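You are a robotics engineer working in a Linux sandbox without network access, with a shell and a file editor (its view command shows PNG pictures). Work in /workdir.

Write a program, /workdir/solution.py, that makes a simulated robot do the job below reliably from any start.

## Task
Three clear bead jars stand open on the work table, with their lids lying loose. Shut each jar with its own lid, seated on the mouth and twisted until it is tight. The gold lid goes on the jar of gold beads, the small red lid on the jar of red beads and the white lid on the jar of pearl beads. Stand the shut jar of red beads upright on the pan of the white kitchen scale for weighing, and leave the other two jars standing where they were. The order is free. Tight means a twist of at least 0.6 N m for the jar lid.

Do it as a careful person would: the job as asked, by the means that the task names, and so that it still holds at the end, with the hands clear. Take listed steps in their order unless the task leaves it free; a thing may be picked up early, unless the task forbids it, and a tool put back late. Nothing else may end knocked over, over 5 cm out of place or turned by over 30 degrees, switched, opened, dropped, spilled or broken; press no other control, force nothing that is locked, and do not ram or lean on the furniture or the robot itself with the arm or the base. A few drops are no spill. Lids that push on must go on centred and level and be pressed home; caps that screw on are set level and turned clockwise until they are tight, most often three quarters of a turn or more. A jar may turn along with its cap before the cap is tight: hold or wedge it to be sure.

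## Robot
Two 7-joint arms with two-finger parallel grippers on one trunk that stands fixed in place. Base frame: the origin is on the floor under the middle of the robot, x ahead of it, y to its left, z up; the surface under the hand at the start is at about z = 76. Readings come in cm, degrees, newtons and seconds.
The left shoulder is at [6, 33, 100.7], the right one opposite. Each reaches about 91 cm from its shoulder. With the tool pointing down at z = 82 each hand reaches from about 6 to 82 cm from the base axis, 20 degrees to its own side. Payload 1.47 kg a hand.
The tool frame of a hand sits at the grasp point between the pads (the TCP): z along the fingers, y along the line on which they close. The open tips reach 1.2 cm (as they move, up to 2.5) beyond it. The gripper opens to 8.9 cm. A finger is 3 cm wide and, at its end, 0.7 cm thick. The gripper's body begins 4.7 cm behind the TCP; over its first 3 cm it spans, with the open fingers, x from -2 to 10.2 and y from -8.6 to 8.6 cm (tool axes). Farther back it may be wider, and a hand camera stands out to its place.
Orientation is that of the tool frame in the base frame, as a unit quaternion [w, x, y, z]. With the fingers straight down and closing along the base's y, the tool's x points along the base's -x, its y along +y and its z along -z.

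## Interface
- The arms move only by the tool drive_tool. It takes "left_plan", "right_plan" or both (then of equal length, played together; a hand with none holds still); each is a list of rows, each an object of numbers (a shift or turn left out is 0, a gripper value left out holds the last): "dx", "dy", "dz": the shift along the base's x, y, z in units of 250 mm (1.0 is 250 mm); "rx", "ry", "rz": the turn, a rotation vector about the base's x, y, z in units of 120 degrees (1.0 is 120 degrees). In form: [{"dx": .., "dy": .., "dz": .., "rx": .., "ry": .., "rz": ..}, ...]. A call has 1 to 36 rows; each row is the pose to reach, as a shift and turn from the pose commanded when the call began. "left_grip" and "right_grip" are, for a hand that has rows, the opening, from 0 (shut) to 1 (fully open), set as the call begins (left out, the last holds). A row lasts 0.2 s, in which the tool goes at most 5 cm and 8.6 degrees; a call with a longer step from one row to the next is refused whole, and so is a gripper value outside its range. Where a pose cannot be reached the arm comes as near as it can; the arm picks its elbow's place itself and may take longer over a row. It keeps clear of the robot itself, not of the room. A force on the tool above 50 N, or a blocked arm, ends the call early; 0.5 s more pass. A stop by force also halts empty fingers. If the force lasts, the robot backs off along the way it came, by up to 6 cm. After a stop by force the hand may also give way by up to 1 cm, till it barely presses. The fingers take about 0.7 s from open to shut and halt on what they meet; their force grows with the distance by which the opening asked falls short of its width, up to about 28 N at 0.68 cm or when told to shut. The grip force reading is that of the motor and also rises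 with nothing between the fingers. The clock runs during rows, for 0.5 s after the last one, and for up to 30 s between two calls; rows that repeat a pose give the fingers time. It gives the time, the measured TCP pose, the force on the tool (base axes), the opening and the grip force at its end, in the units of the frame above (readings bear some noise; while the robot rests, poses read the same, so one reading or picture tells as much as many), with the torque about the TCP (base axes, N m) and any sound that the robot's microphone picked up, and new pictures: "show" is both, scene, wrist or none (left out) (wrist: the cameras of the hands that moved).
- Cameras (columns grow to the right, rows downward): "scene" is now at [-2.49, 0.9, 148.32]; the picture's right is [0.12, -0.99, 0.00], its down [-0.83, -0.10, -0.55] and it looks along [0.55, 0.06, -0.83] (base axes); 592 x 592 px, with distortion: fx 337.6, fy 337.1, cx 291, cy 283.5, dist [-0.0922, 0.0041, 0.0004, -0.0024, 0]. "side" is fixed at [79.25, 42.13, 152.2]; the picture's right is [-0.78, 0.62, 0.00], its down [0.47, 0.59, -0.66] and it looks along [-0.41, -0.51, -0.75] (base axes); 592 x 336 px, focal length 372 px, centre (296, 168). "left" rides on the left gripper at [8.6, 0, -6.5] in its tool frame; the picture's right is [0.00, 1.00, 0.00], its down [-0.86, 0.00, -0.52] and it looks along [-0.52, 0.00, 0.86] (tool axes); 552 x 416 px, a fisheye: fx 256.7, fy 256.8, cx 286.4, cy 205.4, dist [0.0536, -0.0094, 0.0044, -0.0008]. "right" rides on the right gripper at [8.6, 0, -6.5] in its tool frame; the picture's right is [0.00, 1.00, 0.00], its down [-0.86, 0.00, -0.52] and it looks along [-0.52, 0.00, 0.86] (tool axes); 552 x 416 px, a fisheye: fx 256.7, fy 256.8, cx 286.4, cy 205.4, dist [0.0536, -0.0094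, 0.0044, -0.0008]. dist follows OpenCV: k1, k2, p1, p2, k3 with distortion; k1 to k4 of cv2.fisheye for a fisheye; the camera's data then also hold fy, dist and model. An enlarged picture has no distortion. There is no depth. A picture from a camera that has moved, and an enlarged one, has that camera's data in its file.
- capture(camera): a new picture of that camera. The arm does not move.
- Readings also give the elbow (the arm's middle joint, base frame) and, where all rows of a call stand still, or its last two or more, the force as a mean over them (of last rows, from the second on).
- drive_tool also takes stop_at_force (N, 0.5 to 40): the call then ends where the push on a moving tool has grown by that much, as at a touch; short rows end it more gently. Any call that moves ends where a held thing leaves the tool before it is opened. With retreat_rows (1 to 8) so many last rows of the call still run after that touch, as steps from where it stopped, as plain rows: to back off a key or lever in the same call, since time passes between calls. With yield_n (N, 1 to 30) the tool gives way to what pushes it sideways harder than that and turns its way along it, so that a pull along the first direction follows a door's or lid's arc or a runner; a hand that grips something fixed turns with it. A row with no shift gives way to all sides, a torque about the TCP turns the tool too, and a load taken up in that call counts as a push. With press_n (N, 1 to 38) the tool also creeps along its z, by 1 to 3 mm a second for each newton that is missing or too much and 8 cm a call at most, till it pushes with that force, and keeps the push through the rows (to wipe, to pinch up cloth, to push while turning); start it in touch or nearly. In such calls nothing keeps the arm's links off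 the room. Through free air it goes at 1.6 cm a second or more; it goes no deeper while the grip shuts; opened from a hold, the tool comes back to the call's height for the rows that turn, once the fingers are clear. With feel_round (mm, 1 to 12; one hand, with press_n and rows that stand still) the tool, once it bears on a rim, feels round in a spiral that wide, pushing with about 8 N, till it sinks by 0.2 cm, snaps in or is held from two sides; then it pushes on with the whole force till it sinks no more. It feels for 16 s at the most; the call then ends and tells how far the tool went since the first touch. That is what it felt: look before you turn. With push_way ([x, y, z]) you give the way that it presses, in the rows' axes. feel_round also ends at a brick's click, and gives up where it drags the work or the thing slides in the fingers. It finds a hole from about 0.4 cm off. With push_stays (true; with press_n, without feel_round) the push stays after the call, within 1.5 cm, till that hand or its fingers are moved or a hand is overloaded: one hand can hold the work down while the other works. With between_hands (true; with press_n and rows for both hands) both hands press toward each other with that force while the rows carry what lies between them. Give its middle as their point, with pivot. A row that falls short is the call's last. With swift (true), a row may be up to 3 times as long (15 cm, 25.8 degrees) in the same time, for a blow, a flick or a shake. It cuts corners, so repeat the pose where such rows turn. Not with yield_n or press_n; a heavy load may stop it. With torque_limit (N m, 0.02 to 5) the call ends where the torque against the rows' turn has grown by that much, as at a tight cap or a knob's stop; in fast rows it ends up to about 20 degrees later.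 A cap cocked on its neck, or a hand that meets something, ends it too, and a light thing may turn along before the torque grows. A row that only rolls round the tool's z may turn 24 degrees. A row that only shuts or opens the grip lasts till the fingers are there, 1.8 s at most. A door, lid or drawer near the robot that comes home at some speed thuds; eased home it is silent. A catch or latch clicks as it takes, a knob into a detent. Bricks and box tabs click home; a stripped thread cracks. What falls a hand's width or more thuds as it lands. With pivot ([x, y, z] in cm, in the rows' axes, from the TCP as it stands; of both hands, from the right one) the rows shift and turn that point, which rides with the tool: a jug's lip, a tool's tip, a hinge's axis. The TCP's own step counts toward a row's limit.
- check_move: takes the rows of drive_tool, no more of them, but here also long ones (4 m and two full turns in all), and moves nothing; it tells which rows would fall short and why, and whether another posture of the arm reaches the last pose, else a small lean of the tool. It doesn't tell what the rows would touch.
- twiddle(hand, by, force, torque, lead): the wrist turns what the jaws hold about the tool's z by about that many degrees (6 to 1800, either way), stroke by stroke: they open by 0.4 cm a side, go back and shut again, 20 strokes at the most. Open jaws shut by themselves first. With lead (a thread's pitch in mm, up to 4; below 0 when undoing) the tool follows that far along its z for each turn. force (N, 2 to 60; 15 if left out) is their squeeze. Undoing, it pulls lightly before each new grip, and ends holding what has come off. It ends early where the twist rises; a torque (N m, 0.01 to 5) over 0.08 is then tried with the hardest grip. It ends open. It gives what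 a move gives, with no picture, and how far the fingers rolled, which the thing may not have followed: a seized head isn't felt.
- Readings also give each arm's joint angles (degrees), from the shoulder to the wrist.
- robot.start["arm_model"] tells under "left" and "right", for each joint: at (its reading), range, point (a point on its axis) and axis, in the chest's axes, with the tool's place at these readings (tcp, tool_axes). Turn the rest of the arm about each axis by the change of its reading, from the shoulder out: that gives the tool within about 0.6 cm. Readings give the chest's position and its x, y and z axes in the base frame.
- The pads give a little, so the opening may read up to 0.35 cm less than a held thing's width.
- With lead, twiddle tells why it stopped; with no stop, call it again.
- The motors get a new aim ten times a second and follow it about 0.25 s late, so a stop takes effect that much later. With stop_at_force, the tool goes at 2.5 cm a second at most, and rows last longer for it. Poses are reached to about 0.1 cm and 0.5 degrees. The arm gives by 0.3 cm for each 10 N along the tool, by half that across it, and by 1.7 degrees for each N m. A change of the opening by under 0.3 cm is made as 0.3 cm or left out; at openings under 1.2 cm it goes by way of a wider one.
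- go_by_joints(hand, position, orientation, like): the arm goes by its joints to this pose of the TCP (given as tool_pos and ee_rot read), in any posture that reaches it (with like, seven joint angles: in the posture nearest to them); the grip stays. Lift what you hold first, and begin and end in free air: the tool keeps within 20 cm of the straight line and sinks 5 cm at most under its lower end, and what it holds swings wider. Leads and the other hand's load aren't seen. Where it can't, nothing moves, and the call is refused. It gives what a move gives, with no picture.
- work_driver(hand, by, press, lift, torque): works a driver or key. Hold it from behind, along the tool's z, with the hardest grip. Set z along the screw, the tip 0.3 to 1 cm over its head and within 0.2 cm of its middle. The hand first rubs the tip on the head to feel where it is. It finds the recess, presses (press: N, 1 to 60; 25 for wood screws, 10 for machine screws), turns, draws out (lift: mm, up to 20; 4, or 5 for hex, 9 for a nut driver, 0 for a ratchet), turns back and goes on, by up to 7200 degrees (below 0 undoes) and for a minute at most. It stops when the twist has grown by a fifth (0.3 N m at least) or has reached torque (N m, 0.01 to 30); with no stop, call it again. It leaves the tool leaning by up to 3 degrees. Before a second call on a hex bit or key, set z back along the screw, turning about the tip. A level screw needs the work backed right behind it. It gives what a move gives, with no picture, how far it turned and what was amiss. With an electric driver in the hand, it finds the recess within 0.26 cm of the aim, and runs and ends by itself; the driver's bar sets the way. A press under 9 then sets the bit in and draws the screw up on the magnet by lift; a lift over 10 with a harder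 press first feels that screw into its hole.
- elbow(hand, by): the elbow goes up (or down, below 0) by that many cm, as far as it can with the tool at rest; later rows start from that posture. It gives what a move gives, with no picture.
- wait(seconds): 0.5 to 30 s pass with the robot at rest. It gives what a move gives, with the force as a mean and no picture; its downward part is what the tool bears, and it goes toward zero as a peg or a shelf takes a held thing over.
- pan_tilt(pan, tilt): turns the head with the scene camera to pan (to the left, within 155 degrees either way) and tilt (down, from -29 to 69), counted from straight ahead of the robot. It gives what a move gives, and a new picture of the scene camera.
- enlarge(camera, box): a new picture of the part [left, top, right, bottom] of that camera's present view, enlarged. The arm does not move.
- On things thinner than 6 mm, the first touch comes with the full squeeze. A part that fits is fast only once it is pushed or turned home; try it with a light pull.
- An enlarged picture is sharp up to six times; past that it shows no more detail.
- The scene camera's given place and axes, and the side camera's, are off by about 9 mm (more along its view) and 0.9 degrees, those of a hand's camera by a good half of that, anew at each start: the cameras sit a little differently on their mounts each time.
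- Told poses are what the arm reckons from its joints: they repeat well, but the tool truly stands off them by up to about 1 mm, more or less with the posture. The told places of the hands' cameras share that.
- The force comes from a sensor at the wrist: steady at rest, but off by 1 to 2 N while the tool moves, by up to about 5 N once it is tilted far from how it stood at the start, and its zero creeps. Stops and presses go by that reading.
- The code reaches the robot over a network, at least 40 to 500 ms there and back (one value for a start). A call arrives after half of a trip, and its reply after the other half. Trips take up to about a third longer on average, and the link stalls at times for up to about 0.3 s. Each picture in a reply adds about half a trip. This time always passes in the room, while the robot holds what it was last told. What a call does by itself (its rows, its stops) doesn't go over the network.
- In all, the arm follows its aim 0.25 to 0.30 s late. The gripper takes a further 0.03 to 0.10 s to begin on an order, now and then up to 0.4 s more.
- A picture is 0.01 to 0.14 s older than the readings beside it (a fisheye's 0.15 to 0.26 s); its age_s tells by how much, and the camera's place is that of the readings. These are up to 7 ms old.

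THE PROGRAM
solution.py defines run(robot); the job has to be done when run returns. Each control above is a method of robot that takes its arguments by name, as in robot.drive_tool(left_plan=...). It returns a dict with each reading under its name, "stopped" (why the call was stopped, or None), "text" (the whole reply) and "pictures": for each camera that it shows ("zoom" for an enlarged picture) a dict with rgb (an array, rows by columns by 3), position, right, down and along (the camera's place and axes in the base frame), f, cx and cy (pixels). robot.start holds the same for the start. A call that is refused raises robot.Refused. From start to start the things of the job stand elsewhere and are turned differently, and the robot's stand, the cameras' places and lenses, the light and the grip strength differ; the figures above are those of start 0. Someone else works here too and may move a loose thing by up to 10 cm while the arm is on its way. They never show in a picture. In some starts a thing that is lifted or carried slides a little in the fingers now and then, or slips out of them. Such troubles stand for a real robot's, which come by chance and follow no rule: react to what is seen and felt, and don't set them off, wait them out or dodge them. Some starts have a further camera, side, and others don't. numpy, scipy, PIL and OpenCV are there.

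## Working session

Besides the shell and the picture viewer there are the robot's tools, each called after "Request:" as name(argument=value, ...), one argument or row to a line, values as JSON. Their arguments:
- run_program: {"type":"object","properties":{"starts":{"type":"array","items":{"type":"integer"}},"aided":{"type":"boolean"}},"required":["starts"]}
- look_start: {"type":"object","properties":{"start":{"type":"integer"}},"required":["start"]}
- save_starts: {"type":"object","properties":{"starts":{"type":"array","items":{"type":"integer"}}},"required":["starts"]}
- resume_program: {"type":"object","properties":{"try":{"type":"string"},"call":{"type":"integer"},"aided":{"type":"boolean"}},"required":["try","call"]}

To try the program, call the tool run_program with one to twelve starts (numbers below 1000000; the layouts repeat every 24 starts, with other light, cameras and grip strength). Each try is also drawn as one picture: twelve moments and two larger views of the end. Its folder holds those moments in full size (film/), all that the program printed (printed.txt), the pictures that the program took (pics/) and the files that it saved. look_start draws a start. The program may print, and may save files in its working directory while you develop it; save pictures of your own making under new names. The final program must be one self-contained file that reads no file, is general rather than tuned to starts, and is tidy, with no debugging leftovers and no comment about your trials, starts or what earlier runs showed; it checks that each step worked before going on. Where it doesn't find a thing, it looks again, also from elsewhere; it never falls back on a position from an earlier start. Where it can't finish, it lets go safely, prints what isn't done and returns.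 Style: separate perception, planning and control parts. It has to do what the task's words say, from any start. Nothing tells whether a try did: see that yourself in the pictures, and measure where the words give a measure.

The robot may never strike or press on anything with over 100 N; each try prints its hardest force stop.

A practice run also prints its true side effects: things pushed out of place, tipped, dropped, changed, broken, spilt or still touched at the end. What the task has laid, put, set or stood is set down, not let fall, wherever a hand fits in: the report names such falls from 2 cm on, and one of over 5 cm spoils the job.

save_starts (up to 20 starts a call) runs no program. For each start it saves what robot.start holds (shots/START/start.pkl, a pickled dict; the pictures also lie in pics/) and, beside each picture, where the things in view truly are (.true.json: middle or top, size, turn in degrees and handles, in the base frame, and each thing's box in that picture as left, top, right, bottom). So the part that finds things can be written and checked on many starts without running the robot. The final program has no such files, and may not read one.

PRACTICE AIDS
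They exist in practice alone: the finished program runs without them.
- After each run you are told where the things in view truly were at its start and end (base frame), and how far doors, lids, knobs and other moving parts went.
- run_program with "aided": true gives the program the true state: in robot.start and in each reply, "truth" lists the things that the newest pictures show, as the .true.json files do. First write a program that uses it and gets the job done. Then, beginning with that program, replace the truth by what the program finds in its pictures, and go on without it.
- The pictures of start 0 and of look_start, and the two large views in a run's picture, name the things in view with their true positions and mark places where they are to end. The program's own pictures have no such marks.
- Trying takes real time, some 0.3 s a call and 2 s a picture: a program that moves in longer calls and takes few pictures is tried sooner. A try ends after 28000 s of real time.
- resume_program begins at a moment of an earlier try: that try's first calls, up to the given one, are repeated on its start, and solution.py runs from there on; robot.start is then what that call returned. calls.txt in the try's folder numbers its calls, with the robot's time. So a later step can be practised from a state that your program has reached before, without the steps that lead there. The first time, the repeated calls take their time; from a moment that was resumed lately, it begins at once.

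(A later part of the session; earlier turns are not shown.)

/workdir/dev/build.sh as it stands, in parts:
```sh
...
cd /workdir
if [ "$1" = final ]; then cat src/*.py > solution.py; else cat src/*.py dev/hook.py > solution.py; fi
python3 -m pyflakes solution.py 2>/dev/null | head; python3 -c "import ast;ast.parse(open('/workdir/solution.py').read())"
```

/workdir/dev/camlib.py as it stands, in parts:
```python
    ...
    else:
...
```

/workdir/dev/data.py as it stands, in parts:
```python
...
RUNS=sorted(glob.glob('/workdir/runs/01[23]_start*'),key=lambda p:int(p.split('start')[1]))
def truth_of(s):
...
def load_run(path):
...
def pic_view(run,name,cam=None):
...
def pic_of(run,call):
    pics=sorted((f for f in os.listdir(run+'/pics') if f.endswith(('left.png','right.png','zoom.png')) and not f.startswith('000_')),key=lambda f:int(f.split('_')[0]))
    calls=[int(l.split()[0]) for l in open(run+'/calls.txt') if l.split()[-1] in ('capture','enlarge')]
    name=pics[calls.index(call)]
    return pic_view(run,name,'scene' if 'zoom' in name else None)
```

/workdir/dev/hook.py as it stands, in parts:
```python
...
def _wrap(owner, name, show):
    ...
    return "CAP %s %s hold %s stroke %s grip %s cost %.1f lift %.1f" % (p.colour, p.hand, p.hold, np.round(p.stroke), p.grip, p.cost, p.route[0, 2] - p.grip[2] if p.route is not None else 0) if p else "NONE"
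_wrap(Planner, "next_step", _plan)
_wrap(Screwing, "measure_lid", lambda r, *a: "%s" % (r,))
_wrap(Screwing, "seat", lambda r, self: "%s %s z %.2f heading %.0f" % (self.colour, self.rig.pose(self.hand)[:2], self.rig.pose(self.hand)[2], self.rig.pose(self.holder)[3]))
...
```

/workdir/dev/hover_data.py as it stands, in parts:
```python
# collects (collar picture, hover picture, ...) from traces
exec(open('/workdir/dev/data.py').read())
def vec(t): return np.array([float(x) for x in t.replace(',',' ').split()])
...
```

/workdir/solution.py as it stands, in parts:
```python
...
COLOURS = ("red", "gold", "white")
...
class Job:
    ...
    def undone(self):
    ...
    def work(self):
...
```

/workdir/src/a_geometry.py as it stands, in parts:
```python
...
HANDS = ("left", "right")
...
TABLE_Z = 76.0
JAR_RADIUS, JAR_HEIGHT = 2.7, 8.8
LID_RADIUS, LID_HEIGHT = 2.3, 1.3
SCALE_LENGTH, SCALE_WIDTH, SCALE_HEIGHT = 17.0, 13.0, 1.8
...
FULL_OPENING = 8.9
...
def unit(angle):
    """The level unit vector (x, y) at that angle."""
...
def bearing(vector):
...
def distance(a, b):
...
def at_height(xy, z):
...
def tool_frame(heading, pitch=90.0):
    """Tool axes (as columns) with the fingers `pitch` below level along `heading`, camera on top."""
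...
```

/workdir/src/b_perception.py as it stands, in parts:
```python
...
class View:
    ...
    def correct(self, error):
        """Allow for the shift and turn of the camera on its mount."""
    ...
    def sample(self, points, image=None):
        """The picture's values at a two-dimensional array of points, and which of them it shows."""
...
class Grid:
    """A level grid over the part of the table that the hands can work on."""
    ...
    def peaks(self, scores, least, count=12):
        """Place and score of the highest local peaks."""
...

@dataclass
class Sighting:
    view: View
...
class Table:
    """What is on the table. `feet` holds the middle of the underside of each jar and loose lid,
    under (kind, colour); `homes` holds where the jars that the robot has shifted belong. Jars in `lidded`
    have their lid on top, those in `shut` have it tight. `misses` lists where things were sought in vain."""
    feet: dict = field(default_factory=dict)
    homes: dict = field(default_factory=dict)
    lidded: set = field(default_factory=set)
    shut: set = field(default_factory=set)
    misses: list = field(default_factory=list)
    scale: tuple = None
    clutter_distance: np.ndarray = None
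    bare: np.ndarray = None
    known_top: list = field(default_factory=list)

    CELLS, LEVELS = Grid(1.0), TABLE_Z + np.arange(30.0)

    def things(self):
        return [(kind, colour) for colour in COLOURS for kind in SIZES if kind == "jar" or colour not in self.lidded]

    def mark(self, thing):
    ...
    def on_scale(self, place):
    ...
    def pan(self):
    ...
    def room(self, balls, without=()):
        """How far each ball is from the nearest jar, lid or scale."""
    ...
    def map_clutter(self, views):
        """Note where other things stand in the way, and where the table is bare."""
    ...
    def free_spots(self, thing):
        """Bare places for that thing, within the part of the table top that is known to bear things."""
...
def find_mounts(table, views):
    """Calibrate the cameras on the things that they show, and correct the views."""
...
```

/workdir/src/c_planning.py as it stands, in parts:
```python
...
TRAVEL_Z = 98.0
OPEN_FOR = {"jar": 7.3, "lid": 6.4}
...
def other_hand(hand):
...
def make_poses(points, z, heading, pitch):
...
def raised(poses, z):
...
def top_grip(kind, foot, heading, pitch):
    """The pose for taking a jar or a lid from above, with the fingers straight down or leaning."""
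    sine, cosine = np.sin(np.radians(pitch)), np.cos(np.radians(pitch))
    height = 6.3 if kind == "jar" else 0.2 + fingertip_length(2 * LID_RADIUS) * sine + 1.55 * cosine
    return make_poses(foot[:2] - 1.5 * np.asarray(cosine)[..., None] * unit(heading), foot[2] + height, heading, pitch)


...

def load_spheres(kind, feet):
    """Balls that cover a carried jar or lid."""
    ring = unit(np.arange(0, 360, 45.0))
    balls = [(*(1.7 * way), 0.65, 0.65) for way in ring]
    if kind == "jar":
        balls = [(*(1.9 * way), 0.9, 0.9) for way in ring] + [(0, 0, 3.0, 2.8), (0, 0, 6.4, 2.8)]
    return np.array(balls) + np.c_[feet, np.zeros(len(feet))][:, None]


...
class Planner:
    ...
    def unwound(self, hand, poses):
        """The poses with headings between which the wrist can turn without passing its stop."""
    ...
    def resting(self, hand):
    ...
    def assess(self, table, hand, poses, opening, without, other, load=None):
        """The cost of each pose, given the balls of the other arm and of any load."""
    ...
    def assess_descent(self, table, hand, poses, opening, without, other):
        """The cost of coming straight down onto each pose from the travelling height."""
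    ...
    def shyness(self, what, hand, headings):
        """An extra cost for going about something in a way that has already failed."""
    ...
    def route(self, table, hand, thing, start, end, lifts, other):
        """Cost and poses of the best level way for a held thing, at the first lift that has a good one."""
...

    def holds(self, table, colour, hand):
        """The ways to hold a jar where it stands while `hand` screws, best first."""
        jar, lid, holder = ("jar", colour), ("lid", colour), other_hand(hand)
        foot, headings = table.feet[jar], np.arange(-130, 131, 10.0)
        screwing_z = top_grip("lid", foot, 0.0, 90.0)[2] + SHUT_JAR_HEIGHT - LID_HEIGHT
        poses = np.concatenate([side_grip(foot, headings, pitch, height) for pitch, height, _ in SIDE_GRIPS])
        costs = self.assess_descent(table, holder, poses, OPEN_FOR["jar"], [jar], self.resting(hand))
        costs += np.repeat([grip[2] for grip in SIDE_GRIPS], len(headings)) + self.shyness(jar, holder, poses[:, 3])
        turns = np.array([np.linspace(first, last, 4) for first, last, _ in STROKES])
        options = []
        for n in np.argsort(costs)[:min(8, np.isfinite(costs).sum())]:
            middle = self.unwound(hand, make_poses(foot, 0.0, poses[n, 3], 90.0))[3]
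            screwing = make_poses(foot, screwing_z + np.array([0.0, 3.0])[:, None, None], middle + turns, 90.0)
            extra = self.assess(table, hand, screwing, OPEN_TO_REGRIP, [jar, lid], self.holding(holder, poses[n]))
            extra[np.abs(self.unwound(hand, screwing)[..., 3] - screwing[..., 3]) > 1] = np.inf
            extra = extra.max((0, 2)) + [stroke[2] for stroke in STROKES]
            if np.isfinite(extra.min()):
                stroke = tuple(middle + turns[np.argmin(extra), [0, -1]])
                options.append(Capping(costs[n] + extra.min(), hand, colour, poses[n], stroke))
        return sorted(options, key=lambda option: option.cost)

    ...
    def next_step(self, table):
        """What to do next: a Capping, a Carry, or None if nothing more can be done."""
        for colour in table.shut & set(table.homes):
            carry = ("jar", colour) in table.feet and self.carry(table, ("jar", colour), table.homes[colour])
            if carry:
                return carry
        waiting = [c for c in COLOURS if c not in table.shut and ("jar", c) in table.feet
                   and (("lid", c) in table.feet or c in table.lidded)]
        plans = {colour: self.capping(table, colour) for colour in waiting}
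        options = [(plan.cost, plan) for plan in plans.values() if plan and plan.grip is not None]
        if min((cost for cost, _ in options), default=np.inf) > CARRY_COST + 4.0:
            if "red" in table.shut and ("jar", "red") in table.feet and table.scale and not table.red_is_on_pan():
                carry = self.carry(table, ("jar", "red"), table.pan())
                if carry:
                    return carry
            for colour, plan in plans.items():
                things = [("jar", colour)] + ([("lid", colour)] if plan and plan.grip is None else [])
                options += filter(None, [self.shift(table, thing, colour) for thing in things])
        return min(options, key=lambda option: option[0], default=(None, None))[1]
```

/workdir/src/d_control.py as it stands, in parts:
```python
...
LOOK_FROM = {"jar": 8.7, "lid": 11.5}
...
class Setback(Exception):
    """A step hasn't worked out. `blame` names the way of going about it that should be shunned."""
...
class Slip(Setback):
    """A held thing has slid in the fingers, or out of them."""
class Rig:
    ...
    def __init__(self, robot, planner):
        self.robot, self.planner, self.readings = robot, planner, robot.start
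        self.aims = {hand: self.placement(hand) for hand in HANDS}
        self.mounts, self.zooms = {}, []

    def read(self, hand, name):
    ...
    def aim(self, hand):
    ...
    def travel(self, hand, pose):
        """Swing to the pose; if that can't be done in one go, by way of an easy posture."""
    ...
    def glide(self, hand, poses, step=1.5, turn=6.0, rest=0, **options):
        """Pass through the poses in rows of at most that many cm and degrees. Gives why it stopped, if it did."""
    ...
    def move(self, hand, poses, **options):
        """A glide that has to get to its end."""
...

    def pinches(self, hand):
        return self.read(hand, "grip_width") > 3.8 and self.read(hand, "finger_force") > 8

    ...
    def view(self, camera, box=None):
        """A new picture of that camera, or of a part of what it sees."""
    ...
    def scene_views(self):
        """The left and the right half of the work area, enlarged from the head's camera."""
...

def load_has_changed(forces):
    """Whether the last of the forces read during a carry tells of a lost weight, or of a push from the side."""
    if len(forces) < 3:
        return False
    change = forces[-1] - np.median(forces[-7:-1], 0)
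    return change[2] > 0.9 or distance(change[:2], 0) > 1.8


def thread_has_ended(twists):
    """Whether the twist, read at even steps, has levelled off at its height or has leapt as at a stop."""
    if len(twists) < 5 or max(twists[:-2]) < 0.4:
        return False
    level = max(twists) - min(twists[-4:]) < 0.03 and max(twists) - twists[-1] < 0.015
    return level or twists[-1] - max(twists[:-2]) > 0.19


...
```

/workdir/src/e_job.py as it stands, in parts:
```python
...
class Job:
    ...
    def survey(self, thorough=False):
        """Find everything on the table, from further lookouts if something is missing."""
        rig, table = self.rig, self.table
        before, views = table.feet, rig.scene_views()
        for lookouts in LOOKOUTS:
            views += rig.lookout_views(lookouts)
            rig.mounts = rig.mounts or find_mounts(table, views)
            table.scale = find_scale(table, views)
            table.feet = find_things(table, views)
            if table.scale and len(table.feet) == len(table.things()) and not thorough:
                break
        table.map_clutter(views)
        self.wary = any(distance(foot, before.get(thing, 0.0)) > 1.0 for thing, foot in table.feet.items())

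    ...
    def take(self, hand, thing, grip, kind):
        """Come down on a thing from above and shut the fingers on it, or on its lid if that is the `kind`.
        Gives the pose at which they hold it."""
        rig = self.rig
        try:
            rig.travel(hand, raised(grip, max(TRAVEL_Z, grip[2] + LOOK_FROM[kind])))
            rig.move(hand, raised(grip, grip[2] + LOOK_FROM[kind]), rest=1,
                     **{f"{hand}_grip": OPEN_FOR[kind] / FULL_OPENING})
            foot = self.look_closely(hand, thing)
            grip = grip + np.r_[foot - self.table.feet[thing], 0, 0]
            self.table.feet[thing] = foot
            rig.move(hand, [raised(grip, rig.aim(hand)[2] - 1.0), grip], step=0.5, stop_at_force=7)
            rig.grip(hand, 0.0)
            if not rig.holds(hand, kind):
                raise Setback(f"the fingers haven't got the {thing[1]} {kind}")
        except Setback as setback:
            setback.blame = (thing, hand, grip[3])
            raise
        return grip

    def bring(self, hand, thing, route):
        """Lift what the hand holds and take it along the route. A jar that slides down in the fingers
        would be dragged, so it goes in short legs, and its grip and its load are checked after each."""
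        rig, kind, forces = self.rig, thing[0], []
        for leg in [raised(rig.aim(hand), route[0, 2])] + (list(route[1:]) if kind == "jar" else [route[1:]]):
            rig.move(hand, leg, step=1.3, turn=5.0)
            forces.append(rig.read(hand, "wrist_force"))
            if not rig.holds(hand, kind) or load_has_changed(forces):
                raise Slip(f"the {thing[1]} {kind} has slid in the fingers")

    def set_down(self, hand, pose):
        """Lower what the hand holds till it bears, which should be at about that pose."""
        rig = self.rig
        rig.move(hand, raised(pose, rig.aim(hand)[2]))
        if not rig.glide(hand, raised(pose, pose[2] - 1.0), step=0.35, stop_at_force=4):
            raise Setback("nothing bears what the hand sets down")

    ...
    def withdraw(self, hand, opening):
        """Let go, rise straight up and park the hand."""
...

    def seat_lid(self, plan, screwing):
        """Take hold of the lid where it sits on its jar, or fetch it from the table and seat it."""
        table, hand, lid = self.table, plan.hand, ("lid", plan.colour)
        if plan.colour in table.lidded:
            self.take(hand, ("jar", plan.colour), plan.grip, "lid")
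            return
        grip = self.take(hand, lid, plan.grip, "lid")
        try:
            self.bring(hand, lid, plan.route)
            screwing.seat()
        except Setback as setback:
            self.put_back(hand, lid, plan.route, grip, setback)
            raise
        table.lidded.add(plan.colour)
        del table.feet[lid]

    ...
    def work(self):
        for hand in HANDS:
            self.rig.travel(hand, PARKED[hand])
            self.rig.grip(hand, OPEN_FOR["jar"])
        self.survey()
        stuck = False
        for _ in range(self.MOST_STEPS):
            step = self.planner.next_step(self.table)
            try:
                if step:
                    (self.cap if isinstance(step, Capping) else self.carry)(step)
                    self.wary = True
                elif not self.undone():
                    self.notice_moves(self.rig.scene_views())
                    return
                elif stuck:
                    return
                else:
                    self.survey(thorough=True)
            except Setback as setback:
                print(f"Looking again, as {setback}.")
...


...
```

View /tmp/o.png

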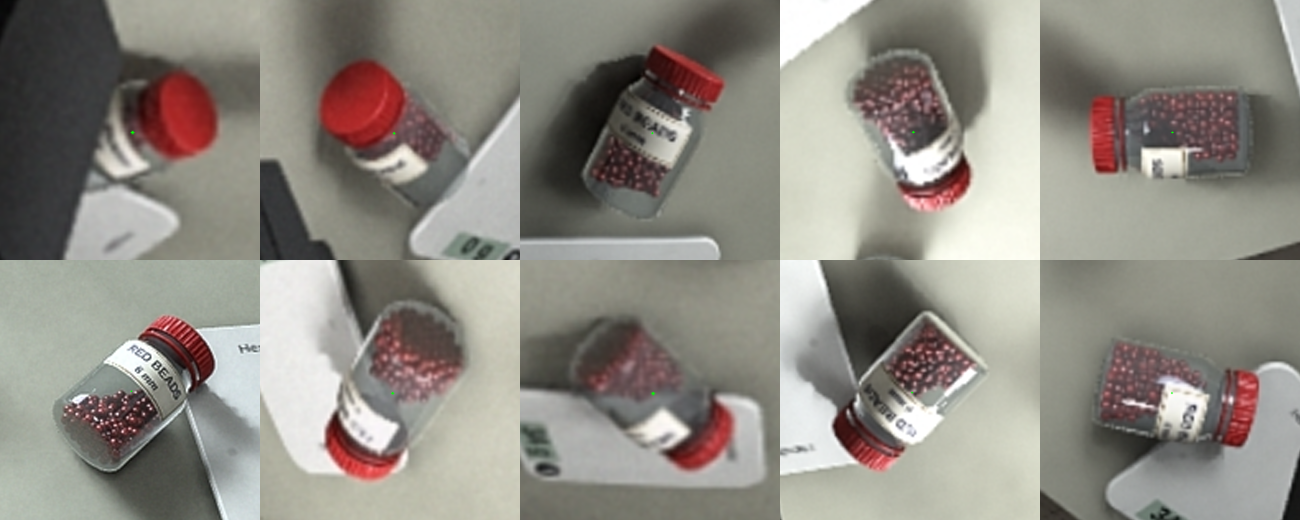

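```bash
cd /workdir && cat >> src/b_perception.py <<'EOF'


def jar_pattern():
    """Points of the shut red jar in a frame whose x runs from its middle to its lid: in the lid,
    in the beads and just outside the lid. With each, the tint that counts as fully red, and a weight."""
    parts = (([(3.75, 1.9), (4.45, 1.9), (4.1, 1.0)], 0.45, 1.0), ([(-0.6, 1.4), (-1.8, 1.4), (-3.0, 1.4)], 0.15, 0.7),
             ([(4.1, 2.9), (5.4, 1.9), (5.4, 0.9)], 0.45, -0.5))
    rows = [(along, *(radius * way), full, weight / 24) for rings, full, weight in parts
            for along, radius in rings for way in unit(np.arange(0, 360, 45.0))]
    return np.array(rows)[:, :3], *np.array(rows)[:, 3:].T


def find_fallen_jar(views):
    """The shut jar of red beads where it lies or leans, told by the strong red of its lid and the dull red
    of its beads. Gives its middle, and the heading and rise of its axis towards the lid; or None."""
    tints = [cv2.GaussianBlur(view.channels[..., 0] / (view.channels.sum(2) + 30), (0, 0), 1.5) for view in views]
    points, fulls, weights = jar_pattern()

    def redness(places, full):
        values, shown = np.swapaxes([view.sample(places, tint) for view, tint in zip(views, tints)], 0, 1)
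        return (np.clip(values / full, 0, 1) * shown).sum(0) / np.maximum(shown.sum(0), 2.5)

    def best_of(trials):
        frames = tool_frame(trials[:, 3], 90 - trials[:, 4])
        scores = redness(trials[:, None, :3] + (points - [4.1, 0, 0]) @ frames.transpose(0, 2, 1), fulls) @ weights
        return trials[np.argmax(scores)], scores.max()

    grid, heights = Grid(0.5), TABLE_Z + np.arange(1.0, 10.0)
    strength = ndimage.uniform_filter(np.dstack([redness(at_height(grid.places, z), 0.45) for z in heights]), (5, 5, 3))
    steps = np.array(list(itertools.product((0, -1, 1), repeat=5))) * [1, 1, 1, 10, 10]
    fits = [(None, 0.0)]
    for place, _ in grid.peaks(strength.max(2), 0.4, 3):
        fit = best_of(np.array(list(itertools.product([place[0]], [place[1]], heights, range(0, 360, 15), range(-15, 76, 15)))))
        for size in (0.5, 0.5, 0.3, 0.3, 0.15, 0.15):
            fit = best_of(fit[0] + size * steps)
        fits.append(fit)
    lid, score = max(fits, key=lambda fit: fit[1])
    if score < 1.0 or lid[4] > 80:
        return None
    return np.r_[lid[:3] - 4.1 * tool_frame(lid[3], 90 - lid[4])[:, 0], lid[3:]]
EOF
cat > dev/t_fallen.py <<'EOF'
exec(open('/workdir/dev/data.py').read())
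src=open('/workdir/src/b_perception.py').read()
exec(src[src.index('def find_fallen_jar'):].replace("    if score < 1.0","    print('  scores',[round(f[1],2) for f in fits])\n    if score < 0.0"))
def last_views(run,n,end=0):
    pics=sorted((f for f in os.listdir(run+'/pics') if f.endswith(('left.png','right.png','zoom.png'))),key=lambda f:int(f.split('_')[0]))
    pics=pics[len(pics)-n-end:len(pics)-end]
    return [pic_view(run,name,'scene' if 'zoom' in name else None) for name in pics]
for run,c,l in (('/workdir/runs/025_start103',[54.5,-12.5,78.7],[55.7,-8.6,78.7]),('/workdir/runs/023_start103',[55.5,-18.6,79.4],[58.2,-21.6,80.1])):
    V=last_views(run,16); a=np.subtract(l,c); print(c,bearing(a).round(),np.degrees(np.arcsin(a[2]/4.1)).round(),[v.camera[0] for v in V])
    for sel in (V,V[:8],V[:2]+V[5:6],V[:2]+V[6:7]):
        t=time.time(); print(find_fallen_jar(sel),round(time.time()-t,1))
# no fallen jar: start of some runs
for path in RUNS[:6]:
    s,views,arms,L=load_run(path); find_mounts(Table(),views); print(s,find_fallen_jar(views))
EOF
python3 dev/t_fallen.py
```

```text
[54.5, -12.5, 78.7] 73.0 0.0 ['s', 's', 'l', 'l', 'l', 'r', 'r', 'r', 'l', 'l', 'l', 'l', 'r', 'r', 'r', 'r']
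  scores [0.0, np.float64(1.2)]
[ 54.83 -12.3   77.99  75.    16.5 ] 0.6
  scores [0.0, np.float64(1.2)]
[ 54.92 -12.17  78.    77.    17.  ] 0.2
  scores [0.0, np.float64(1.3), np.float64(0.75)]
[ 53.84 -12.4   79.5   73.5    7.  ] 0.2
  scores [0.0, np.float64(1.26), np.float64(0.82)]
[ 54.93 -12.6   78.14  75.5    5.  ] 0.2
[55.5, -18.6, 79.4] -48.0 10.0 ['s', 's', 'l', 'l', 'l', 'r', 'r', 'r', 'l', 'l', 'l', 'l', 'r', 'r', 'r', 'r']
  scores [0.0, np.float64(1.14)]
[ 55.75 -19.08  78.95 317.    30.  ] 0.5
  scores [0.0, np.float64(1.23), np.float64(0.73)]
[ 55.78 -19.3   78.83 314.    32.  ] 0.4
  scores [0.0, np.float64(1.12), np.float64(1.16), np.float64(0.69)]
[ 54.19 -18.67  80.72 308.    35.5 ] 0.2
  scores [0.0, np.float64(1.14)]
[ 55.8  -19.19  78.75 311.5   30.  ] 0.1
  scores [0.0, np.float64(1.02), np.float64(0.82)]
0 [ 68.72 -21.86  74.19 148.5   50.5 ]
  scores [0.0, np.float64(1.06), np.float64(0.68)]
1 [ 68.63 -26.19  74.   175.    58.5 ]
  scores [0.0, np.float64(1.02), np.float64(0.83)]
2 [ 73.71 -17.11  74.65 151.5   48.  ]
  scores [0.0, np.float64(1.05), np.float64(0.68), np.float64(0.72)]
3 [ 63.83 -17.1   74.45 148.    48.  ]
  scores [0.0, np.float64(1.02), np.float64(0.85)]
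4 [ 73.77 -17.13  74.73 153.5   45.5 ]
  scores [0.0, np.float64(1.02), np.float64(0.83)]
5 [ 79.05 -16.48  74.28 173.    48.5 ]
```

```bash
cd /workdir && python3 - <<'EOF'
p='src/b_perception.py'
s=open(p).read()
s=s[:s.index("def find_fallen_jar")]+'''def find_fallen_jar(table, views):
    """The shut jar of red beads where it lies or leans, told by the strong red of its lid and the dull red
    of its beads. Gives its middle, and the heading and rise of its axis towards the lid; or None."""
    tints = [cv2.GaussianBlur(view.channels[..., 0] / (view.channels.sum(2) + 30), (0, 0), 1.5) for view in views]
    points, fulls, weights = jar_pattern()
    underside = np.array([(along, 0, JAR_RADIUS) for along in np.linspace(-4.4, 2.4, 8)] + [(4.4, 0, LID_RADIUS)])

    def redness(places, full):
        values, shown = np.swapaxes([view.sample(places, tint) for view, tint in zip(views, tints)], 0, 1)
        return (np.clip(values / full, 0, 1) * shown).sum(0) / np.maximum(shown.sum(0), 2.5)

    def best_of(trials):
        """Of trials (the lid's x and y, heading, rise), each let down till it bears: the best, its score and middle."""
        axes = tool_frame(trials[:, 2], 90 - trials[:, 3]).transpose(0, 2, 1)
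        middles = at_height(trials[:, :2] - 4.1 * axes[:, 0, :2], 0.0)
        bearings = middles[:, None] + underside @ axes
        middles[:, 2] = (TABLE_Z + SCALE_HEIGHT * table.on_scale(bearings) - bearings[..., 2]).max(1)
        scores = redness(middles[:, None] + points @ axes, fulls) @ weights
        return trials[np.argmax(scores)], scores.max(), middles[np.argmax(scores)]

    grid = Grid(0.5)
    strength = np.dstack([redness(at_height(grid.places, TABLE_Z + height), 0.45) for height in range(1, 10)])
    steps = np.array(list(itertools.product((0, -1, 1), repeat=4))) * [1, 1, 10, 8]
    fits = [(None, 0.0, None)]
    for place, _ in grid.peaks(ndimage.uniform_filter(strength, (5, 5, 3)).max(2), 0.4, 3):
        fit = best_of(np.array(list(itertools.product(place[:1], place[1:], range(0, 360, 15), range(-16, 81, 8)))))
        for size in (0.5, 0.5, 0.3, 0.3, 0.15, 0.15):
            fit = best_of(fit[0] + size * steps)
        fits.append(fit)
    trial, score, middle = max(fits, key=lambda fit: fit[1])
    return np.r_[middle, trial[2:]] if score > 0.95 else None
'''
open(p,'w').write(s)
p='dev/t_fallen.py'
s=open(p).read()
s=s.replace('''replace("    if score < 1.0","    print('  scores',[round(f[1],2) for f in fits])\\n    if score < 0.0")''','''replace("    trial, score, m","    print('  scores',[float(round(f[1],2)) for f in fits],end=' ')\\n    trial, score, m")''')
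s=s.replace("    for sel in","    T=Table(scale=(np.array([54.,-27]),0.) if '025' in run else (np.array([54.1,-28.9]),6.))\n    for sel in").replace("find_fallen_jar(sel)","find_fallen_jar(T,sel)").replace("find_fallen_jar(views)","find_fallen_jar(Table(),views)")
open(p,'w').write(s)
EOF
python3 dev/t_fallen.py
```

```text
[54.5, -12.5, 78.7] 73.0 0.0 ['s', 's', 'l', 'l', 'l', 'r', 'r', 'r', 'l', 'l', 'l', 'l', 'r', 'r', 'r', 'r']
  scores [0.0, 1.15] [ 54.55 -12.39  78.79  71.5    1.2 ] 0.5
  scores [0.0, 1.15] [ 54.55 -12.39  78.79  71.5    1.2 ] 0.2
  scores [0.0, 1.3, 0.72] [ 53.95 -12.41  79.37  75.     9.2 ] 0.2
  scores [0.0, 1.23, 0.82] [ 54.49 -12.43  78.7   73.5    0.  ] 0.2
[55.5, -18.6, 79.4] -48.0 10.0 ['s', 's', 'l', 'l', 'l', 'r', 'r', 'r', 'l', 'l', 'l', 'l', 'r', 'r', 'r', 'r']
  scores [0.0, 1.09] [ 55.55 -18.52  80.04 320.    20.  ] 0.4
  scores [0.0, 1.12, 0.73] [ 55.42 -18.54  80.11 320.    21.2 ] 0.2
  scores [0.0, 0.57, 1.13, 0.64] [ 54.13 -18.64  80.92 306.    40.8 ] 0.1
  scores [0.0, 1.05] [ 55.5  -18.85  79.63 314.5   13.2 ] 0.1
  scores [0.0, 0.66, 0.67] 0 None
  scores [0.0, 0.74, 0.62] 1 None
  scores [0.0, 0.63, 0.71] 2 None
  scores [0.0, 0.62, 0.59, 0.69] 3 None
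  scores [0.0, 0.64, 0.72] 4 None
  scores [0.0, 0.64, 0.72] 5 None
```

```bash
cd /workdir && python3 - <<'EOF'
def sub(p,a,b):
    s=open(p).read(); assert s.count(a)==1,(p,a,s.count(a)); open(p,'w').write(s.replace(a,b))
d='src/d_control.py'; e='src/e_job.py'; b='src/b_perception.py'; c='src/c_planning.py'
sub(c,'height = 6.3 if kind == "jar"','height = 5.6 if kind == "jar"')
sub(b,'''have their lid on top, those in `shut` have it tight. `misses` lists where things were sought in vain."""''',
'''have their lid on top, those in `shut` have it tight. `misses` lists where things were sought in vain,
    and `fallen` tells how the red jar lies if it has toppled."""''')
sub(b,"    scale: tuple = None\n","    scale: tuple = None\n    fallen: np.ndarray = None\n")
sub(c,'''@dataclass
class Capping:''','''class Righting(Carry):
    """Take the fallen jar across its axis, tip it upright on the way and set it down."""


@dataclass
class Capping:''')
sub(c,'''def load_spheres(kind, feet):''','''def cross_grip(middle, heading, pitch, short):
    """The pose with the TCP that much short of a jar's middle."""
    tcp = middle - short * tool_frame(heading, pitch)[..., 2]
    return make_poses(tcp, tcp[..., 2], heading, pitch)


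def load_spheres(kind, feet):''')
sub(c,'''    def holds(self, table, colour, hand):''','''    def righting(self, table):
        """The best way to stand the fallen jar up on the pan or on a free spot nearby, or None."""
        jar, middle, heading, rise = ("jar", "red"), table.fallen[:3], table.fallen[3], table.fallen[4]
        spots = np.vstack([table.free_spots(jar), table.pan()])
        spots = np.repeat(spots[np.argsort(distance(spots, middle))[:10]], 9, 0)
        facings, height = np.resize(np.arange(-120, 121, 30.0), len(spots)), TABLE_Z + 8.3
        options = []
        for hand, pitch, short in itertools.product(HANDS, (15.0, 25.0, 35.0, 50.0), (0.8, 1.6)):
            other = self.resting(other_hand(hand))
            grip = self.unwound(hand, cross_grip(middle, heading, pitch + 90 - rise, short))
            cost = self.assess_descent(table, hand, grip[None], OPEN_FOR["jar"], [], other)[0]
            if np.isfinite(cost) and grip[2] > top_grip("lid", np.array([0, 0, TABLE_Z]), 0.0, 90 - abs(90 - grip[4]))[2]:
                puts = self.unwound(hand, cross_grip(spots + [0, 0, JAR_HEIGHT / 2], facings, pitch, short))
                routes = np.linspace(raised(grip, height), raised(puts, height), 12)
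                load = np.c_[routes.reshape(-1, 5)[:, :3], np.full(routes[..., 0].size, 5.2)][:, None]
                costs = self.assess(table, hand, routes, 2 * JAR_RADIUS, [], other, load).max(0)
                costs += self.assess_descent(table, hand, puts, OPEN_FOR["jar"], [], other)
                costs += cost + short + distance(spots, middle) / 10 + np.abs(puts[:, 3] - grip[3]) / 120
                n = np.argmin(costs)
                options.append(Righting(costs[n] + self.shyness(jar, hand, grip[3]), hand, jar, grip, routes[:, n], spots[n]))
        return min((option for option in options if np.isfinite(option.cost)), key=lambda o: o.cost, default=None)

    def holds(self, table, colour, hand):''')
sub(c,'''        """What to do next: a Capping, a Carry, or None if nothing more can be done."""
''','''        """What to do next: a Capping, a Carry, a Righting, or None if nothing more can be done."""
        righting = table.fallen is not None and table.scale and self.righting(table)
        if righting:
            return righting
''')
s=open(d).read()
sub(d,s[s.index("def load_has_changed"):s.index("def thread_has_ended")],"")
sub(d,"self.mounts, self.zooms = {}, []","self.mounts, self.zooms, self.tares = {}, [], {}")
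sub(d,'''    def pinches(self, hand):''','''    def close_on(self, hand, pose):
        """Come down gently to the pose, note the force that the empty hand reads there, and shut the fingers."""
        self.move(hand, [raised(pose, self.aim(hand)[2] - 1.0), pose], step=0.5, rest=3, stop_at_force=7)
        self.tares[hand] = self.read(hand, "wrist_force")
        self.grip(hand, 0.0)

    def bears_weight(self, hand):
        """Whether a jar's weight, and no push from the side, is on the hand."""
        load = self.read(hand, "wrist_force") - self.tares[hand]
        return load[2] < -0.45 and distance(load[:2], 0) < 1.8

    def pinches(self, hand):''')
sub(e,'''            rig.move(hand, [raised(grip, rig.aim(hand)[2] - 1.0), grip], step=0.5, stop_at_force=7)
            rig.grip(hand, 0.0)
''','''            rig.close_on(hand, grip)
''')
s=open(e).read()
sub(e,s[s.index("    def bring("):s.index("    def set_down(")],'''    def bring(self, hand, thing, route):
        """Lift what the hand holds and take it along the route. A jar that slides down in the fingers
        would be dragged, so it goes in short legs, and its grip and its weight are checked after each."""
        rig, kind = self.rig, thing[0]
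        for leg in [raised(rig.aim(hand), route[0, 2])] + (list(route[1:]) if kind == "jar" else [route[1:]]):
            rig.move(hand, leg, step=1.3, turn=5.0, rest=3)
            if not rig.holds(hand, kind) or kind == "jar" and not rig.bears_weight(hand):
                raise Slip(f"the {thing[1]} {kind} has slid in the fingers")

''')
sub(e,'''        table.map_clutter(views)
''','''        toppled = "red" in table.shut and ("jar", "red") not in table.feet
        table.fallen = find_fallen_jar(table, views) if toppled else None
        table.map_clutter(views)
''')
sub(e,'''    def seat_lid(self, plan, screwing):''','''    def stand_up(self, plan):
        rig, table, hand = self.rig, self.table, plan.hand
        try:
            rig.travel(hand, raised(plan.grip, TRAVEL_Z))
            rig.move(hand, raised(plan.grip, plan.grip[2] + LOOK_FROM["jar"]), rest=1,
                     **{f"{hand}_grip": OPEN_FOR["jar"] / FULL_OPENING})
            seen = find_fallen_jar(table, [rig.view(hand)] + rig.scene_views())
            if seen is None or distance(seen[:2], table.fallen[:2]) > 1.8:
                raise Setback("the fallen jar isn't where it was")
            rig.close_on(hand, plan.grip)
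            if not rig.holds(hand, "jar"):
                raise Setback("the fingers haven't got the fallen jar")
            rig.move(hand, plan.route, step=1.2, turn=4.0)
        except Setback as setback:
            setback.blame = (plan.thing, hand, plan.grip[3])
            raise
        finally:
            if rig.pinches(hand):
                rig.glide(hand, raised(rig.aim(hand), plan.goal[2] + JAR_RADIUS), step=0.35, stop_at_force=4)
            self.withdraw(hand, OPEN_FOR["jar"])
        self.survey()

    def seat_lid(self, plan, screwing):''')
sub(e,'''                    (self.cap if isinstance(step, Capping) else self.carry)(step)
''','''                    {Capping: self.cap, Carry: self.carry, Righting: self.stand_up}[type(step)](step)
''')
sub('dev/hook.py','''_wrap(Planner, "next_step", _plan)''','''_wrap(Planner, "next_step", _plan)
_wrap(_G, "find_fallen_jar", lambda r, *a: "%s" % (r,))''')
EOF
cat > dev/t_right.py <<'EOF'
exec(open('/workdir/dev/data.py').read())
CAL=pickle.load(open('/tmp/cal.pkl','rb')); rng=np.random.default_rng(0)
for path in RUNS[::3]:
    s,views,arms,L=load_run(path); T,S=truth_of(s)
    for v in views: v.correct(CAL[s][v.camera])
    table=Table(feet={k:at_height(p,76.) for k,p in T.items()},scale=(S,0.0)); table.map_clutter(views)
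    table.feet={k:f for k,f in table.feet.items() if k[0]=='jar' and k[1]!='red'}
    P=Planner(arms); out=[]
    for h in range(-180,180,45):
        mid=np.r_[S+[rng.uniform(-6,6),6.5+3+4.5*abs(np.sin(np.radians(h)))],78.7]
        if table.room(np.r_[mid,4.5])<0 and table.room(np.r_[mid,4.5],['scale'])<0: continue
        table.fallen=np.r_[mid,h,0]; t=time.time(); r=P.righting(table)
        out.append('%d:%s'%(h,'-' if r is None else '%s p%.0f f%.0f c%.1f'%(r.hand[0],r.route[-1,4],r.route[-1,3],r.cost)))
    print(s,' | '.join(out),'%.1fs'%(time.time()-t),flush=True)
EOF
ls /tmp/cal.pkl; python3 dev/t_right.py
```

```text
/tmp/cal.pkl
0 -180:- | -90:- | -45:- | 0:r p15 f120 c6.7 | 45:- 0.2s
3 -180:l p15 f-90 c5.8 | -135:l p25 f-120 c1.5 | -90:r p15 f-90 c1.1 | -45:r p15 f-60 c1.7 | 0:l p15 f0 c5.0 | 45:l p35 f30 c1.6 | 90:r p35 f90 c1.1 | 135:r p35 f120 c1.5 2.0s
7 -180:r p15 f120 c6.6 | -135:r p15 f-90 c1.6 | -90:r p15 f-90 c1.1 | -45:r p25 f-60 c1.2 | 0:r p15 f-90 c5.9 | 45:l p25 f30 c1.3 | 90:r p35 f90 c1.1 | 135:r p35 f120 c1.2 1.4s
10 -180:r p15 f90 c6.7 | -135:r p15 f-60 c1.8 | -90:r p15 f-60 c1.3 | -45:r p15 f-60 c1.2 | 0:r p15 f-30 c5.4 | 45:r p15 f-60 c2.5 | 90:r p35 f90 c1.1 | 135:r p35 f120 c1.3 1.8s
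16 -180:r p15 f-60 c8.5 | -135:r p15 f-60 c1.7 | -90:r p15 f-90 c1.3 | -45:r p25 f-30 c1.2 | 0:r p15 f-60 c5.5 | 45:- | 90:r p15 f30 c5.8 | 135:r p35 f120 c1.3 1.4s
22 -180:r p15 f120 c5.9 | -135:l p35 f-120 c2.8 | -45:r p35 f-30 c3.2 | 0:l p25 f60 c6.5 | 45:- | 90:- | 135:- 0.2s
```

```bash
cd /workdir && cat > dev/fallen.py <<'EOF'

# ---- practice driver: go on from a moment at which the shut red jar lies ----
import pickle as _pickle
def run(robot):
    shot = _pickle.load(open("/workdir/shots/7/start.pkl", "rb"))
    robot.start.setdefault("arm_model", shot["arm_model"])
    job = Job(robot)
    job.table.lidded |= {"red", "white"}; job.table.shut |= set(COLOURS)
    job.work(); print(job.undone())
EOF
cat src/*.py dev/hook.py dev/fallen.py > solution.py; wc -l runs/025_start103/calls.txt; grep -n "go_by r 0 {} \[ *3[78]" runs/025_start103/trace.txt | cut -c1-60 | tail -4; sed -n '356,364p' runs/025_start103/calls.txt
```

```text
407 runs/025_start103/calls.txt
177:157 t628.3 go_by r 0 {} [ 37.98 -47.01 106.01  99.82  89
198:176 t664.1 go_by r 0 {} [ 38.   -46.94 105.99 100.23  90
220:198 t700.8 go_by r 0 {} [ 37.96 -46.98 106.    99.9   89
248:224 t753.9 go_by r 0 {} [ 37.97 -47.08 106.07  99.82  90
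356 654.7 s drive_tool
357 656.2 s drive_tool
358 658.2 s drive_tool
359 664.1 s go_by_joints
360 664.1 s enlarge
361 664.3 s enlarge
362 666.2 s go_by_joints
363 667.3 s wait
364 667.3 s capture
```

Request:
resume_program(
  try="023_start103",
  call=195,
  aided=true,
)

```text
start 103: the program ran to its end; ended at 499 s after 55 calls; force stops 0; side effects: none; picture: runs/026_start103/film.png
truly, at the start (base frame, cm): gold bead jar middle [74.3, 25.0, 80.4], turned -81.0 degrees; red bead jar middle [46.3, -2.9, 80.4], turned -62.0 degrees; pearl bead jar middle [66.8, -0.4, 80.4], turned 8.0 degrees; kitchen scale pan top [55.8, -27.0, 77.8], turned -90.0 degrees; kitchen scale tare button middle [47.3, -31.2, 77.9], slid to -0.0 (shut 0.0, open 0.2); kitchen scale middle [54.0, -27.0, 76.9], turned -90.0 degrees; jar lid middle [72.0, -21.0, 76.6], turned -90.0 degrees; jar lid middle [51.0, 14.0, 76.6], turned -90.0 degrees
truly, at the end (base frame, cm): gold bead jar middle [74.3, 25.0, 80.4], turned -81.0 degrees; red bead jar middle [55.4, -26.9, 82.2], turned -65.0 degrees; pearl bead jar middle [66.8, -0.4, 80.4], turned 8.0 degrees; kitchen scale pan top [55.8, -27.0, 77.8], turned -90.0 degrees; jar lid middle [55.4, -26.9, 86.3], turned -6.0 degrees; kitchen scale tare button middle [47.3, -31.2, 77.9], slid to -0.0 (shut 0.0, open 0.2); kitchen scale middle [54.0, -27.0, 76.9], turned -90.0 degrees; jar lid middle [62.0, 26.0, 76.6], turned -90.0 degrees; beading thread middle [71.1, -42.5, 76.0]
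truly, parts that move: kitchen scale tare button slides from 0 (shut) to 2 (open) mm: -0 at the start, -0 to -0 on the way, -0 at the end; upper front lock turns from 0 (shut) to 80 (open) degrees: -0 at the start, -0 to -0 on the way, -0 at the end; lower front lock turns from 0 (shut) to 80 (open) degrees: -0 at the start, -0 to -0 on the way, -0 at the end; front leg section slides from 0 (shut) to 150 (open) mm: -0 at the start, -0 to -0 on the way, -0 at the end; front tripod leg turns from -1 (shut) to 16 (open) degrees: -0 at the start, -0 to -0 on the way, -0 at the end; front leg foot section slides from 0 (shut) to 150 (open) mm: -0 at the start, -0 to -0 on the way, -0 at the end; winder spindle turns from 0 (shut) to 360 (open) degrees: 0 at the start, 0 to 0 on the way, 0 at the end; winder crank turns from 0 (shut) to 360 (open) degrees: 0 at the start, 0 to 0 on the way, 0 at the end
[]
```

```bash
cd /workdir && sed -e 's/  */ /g' -e 's/ q \[[^]]*\]//' -e 's/| o \[[^]]*\] \[[^]]*\]//' runs/026_start103/trace.txt | grep "drive r\|#" | grep -v "mounts\|outline" | cut -c1-190
```

```text
4 t359.5 drive r 1 {'right_grip': 0.82} [ 38.05 -47. 105.99 99.82 89.84] F [0.3, 0.3, -0.1] T [-0.07, 0.08, 0.02] w 7.29 0.0  
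 # find_scale None [0.7s]
 # find_things jr[ 55.9 -26.85 76. ] jg[74.25 24.52 76. ] lg[62.15 25.73 76. ] jw[66.35 -0.38 76. ] [10.8s]
 # find_scale (array([ 53.44, -26.07]), np.float64(-0.09999999999999998)) [1.5s]
 # find_things jr[ 55.36 -27.38 77.8 ] jg[74.14 24.61 76. ] lg[62.03 25.75 76. ] jw[66.35 -0.45 76. ] [21.8s]
 # next_step NONE [0.0s]
 # find_things jr[ 54.29 -26.1 77.8 ] jg[74.23 24.58 76. ] lg[62.23 25.76 76. ] jw[66.26 -0.43 76. ] [2.7s]
```

Request:
resume_program(
  try="025_start103",
  call=359,
  aided=true,
)

```text
start 103: the program ran to its end; ended at 1007 s after 156 calls; force stops 0; side effects: none; picture: runs/027_start103/film.png
truly, at the start (base frame, cm): gold bead jar middle [74.3, 25.0, 80.4], turned -81.0 degrees; red bead jar middle [46.3, -2.9, 80.4], turned -62.0 degrees; pearl bead jar middle [66.8, -0.4, 80.4], turned 8.0 degrees; kitchen scale pan top [55.8, -27.0, 77.8], turned -90.0 degrees; kitchen scale tare button middle [47.3, -31.2, 77.9], slid to -0.0 (shut 0.0, open 0.2); kitchen scale middle [54.0, -27.0, 76.9], turned -90.0 degrees; jar lid middle [72.0, -21.0, 76.6], turned -90.0 degrees; jar lid middle [51.0, 14.0, 76.6], turned -90.0 degrees
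truly, at the end (base frame, cm): gold bead jar middle [74.3, 25.0, 80.4], turned -81.0 degrees; red bead jar middle [55.4, -26.8, 82.2], turned -82.0 degrees; pearl bead jar middle [66.8, -0.4, 80.4], turned 8.0 degrees; kitchen scale pan top [55.8, -27.0, 77.8], turned -90.0 degrees; jar lid middle [55.4, -26.8, 86.3], turned -23.0 degrees; kitchen scale tare button middle [47.3, -31.2, 77.9], slid to -0.0 (shut 0.0, open 0.2); kitchen scale middle [54.0, -27.0, 76.9], turned -90.0 degrees; jar lid middle [62.0, 26.0, 76.6], turned -90.0 degrees; beading thread middle [71.1, -42.5, 76.0]
truly, parts that move: kitchen scale tare button slides from 0 (shut) to 2 (open) mm: -0 at the start, -0 to -0 on the way, -0 at the end; front leg section slides from 0 (shut) to 150 (open) mm: -0 at the start, -0 to -0 on the way, -0 at the end; front tripod leg turns from -1 (shut) to 16 (open) degrees: -0 at the start, -0 to -0 on the way, -0 at the end; front leg foot section slides from 0 (shut) to 150 (open) mm: -0 at the start, -0 to -0 on the way, -0 at the end; front leg brace turns from -2 (shut) to 60 (open) degrees: 0 at the start, 0 to 0 on the way, 0 at the end; pan head turns from 0 (shut) to 90 (open) degrees: -0 at the start, -0 to -0 on the way, -0 at the end; upper front lock turns from 0 (shut) to 80 (open) degrees: -0 at the start, -0 to -0 on the way, -0 at the end; lower front lock turns from 0 (shut) to 80 (open) degrees: -0 at the start, -0 to -0 on the way, -0 at the end
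Looking again, as the red jar has slid in the fingers.
[]
```

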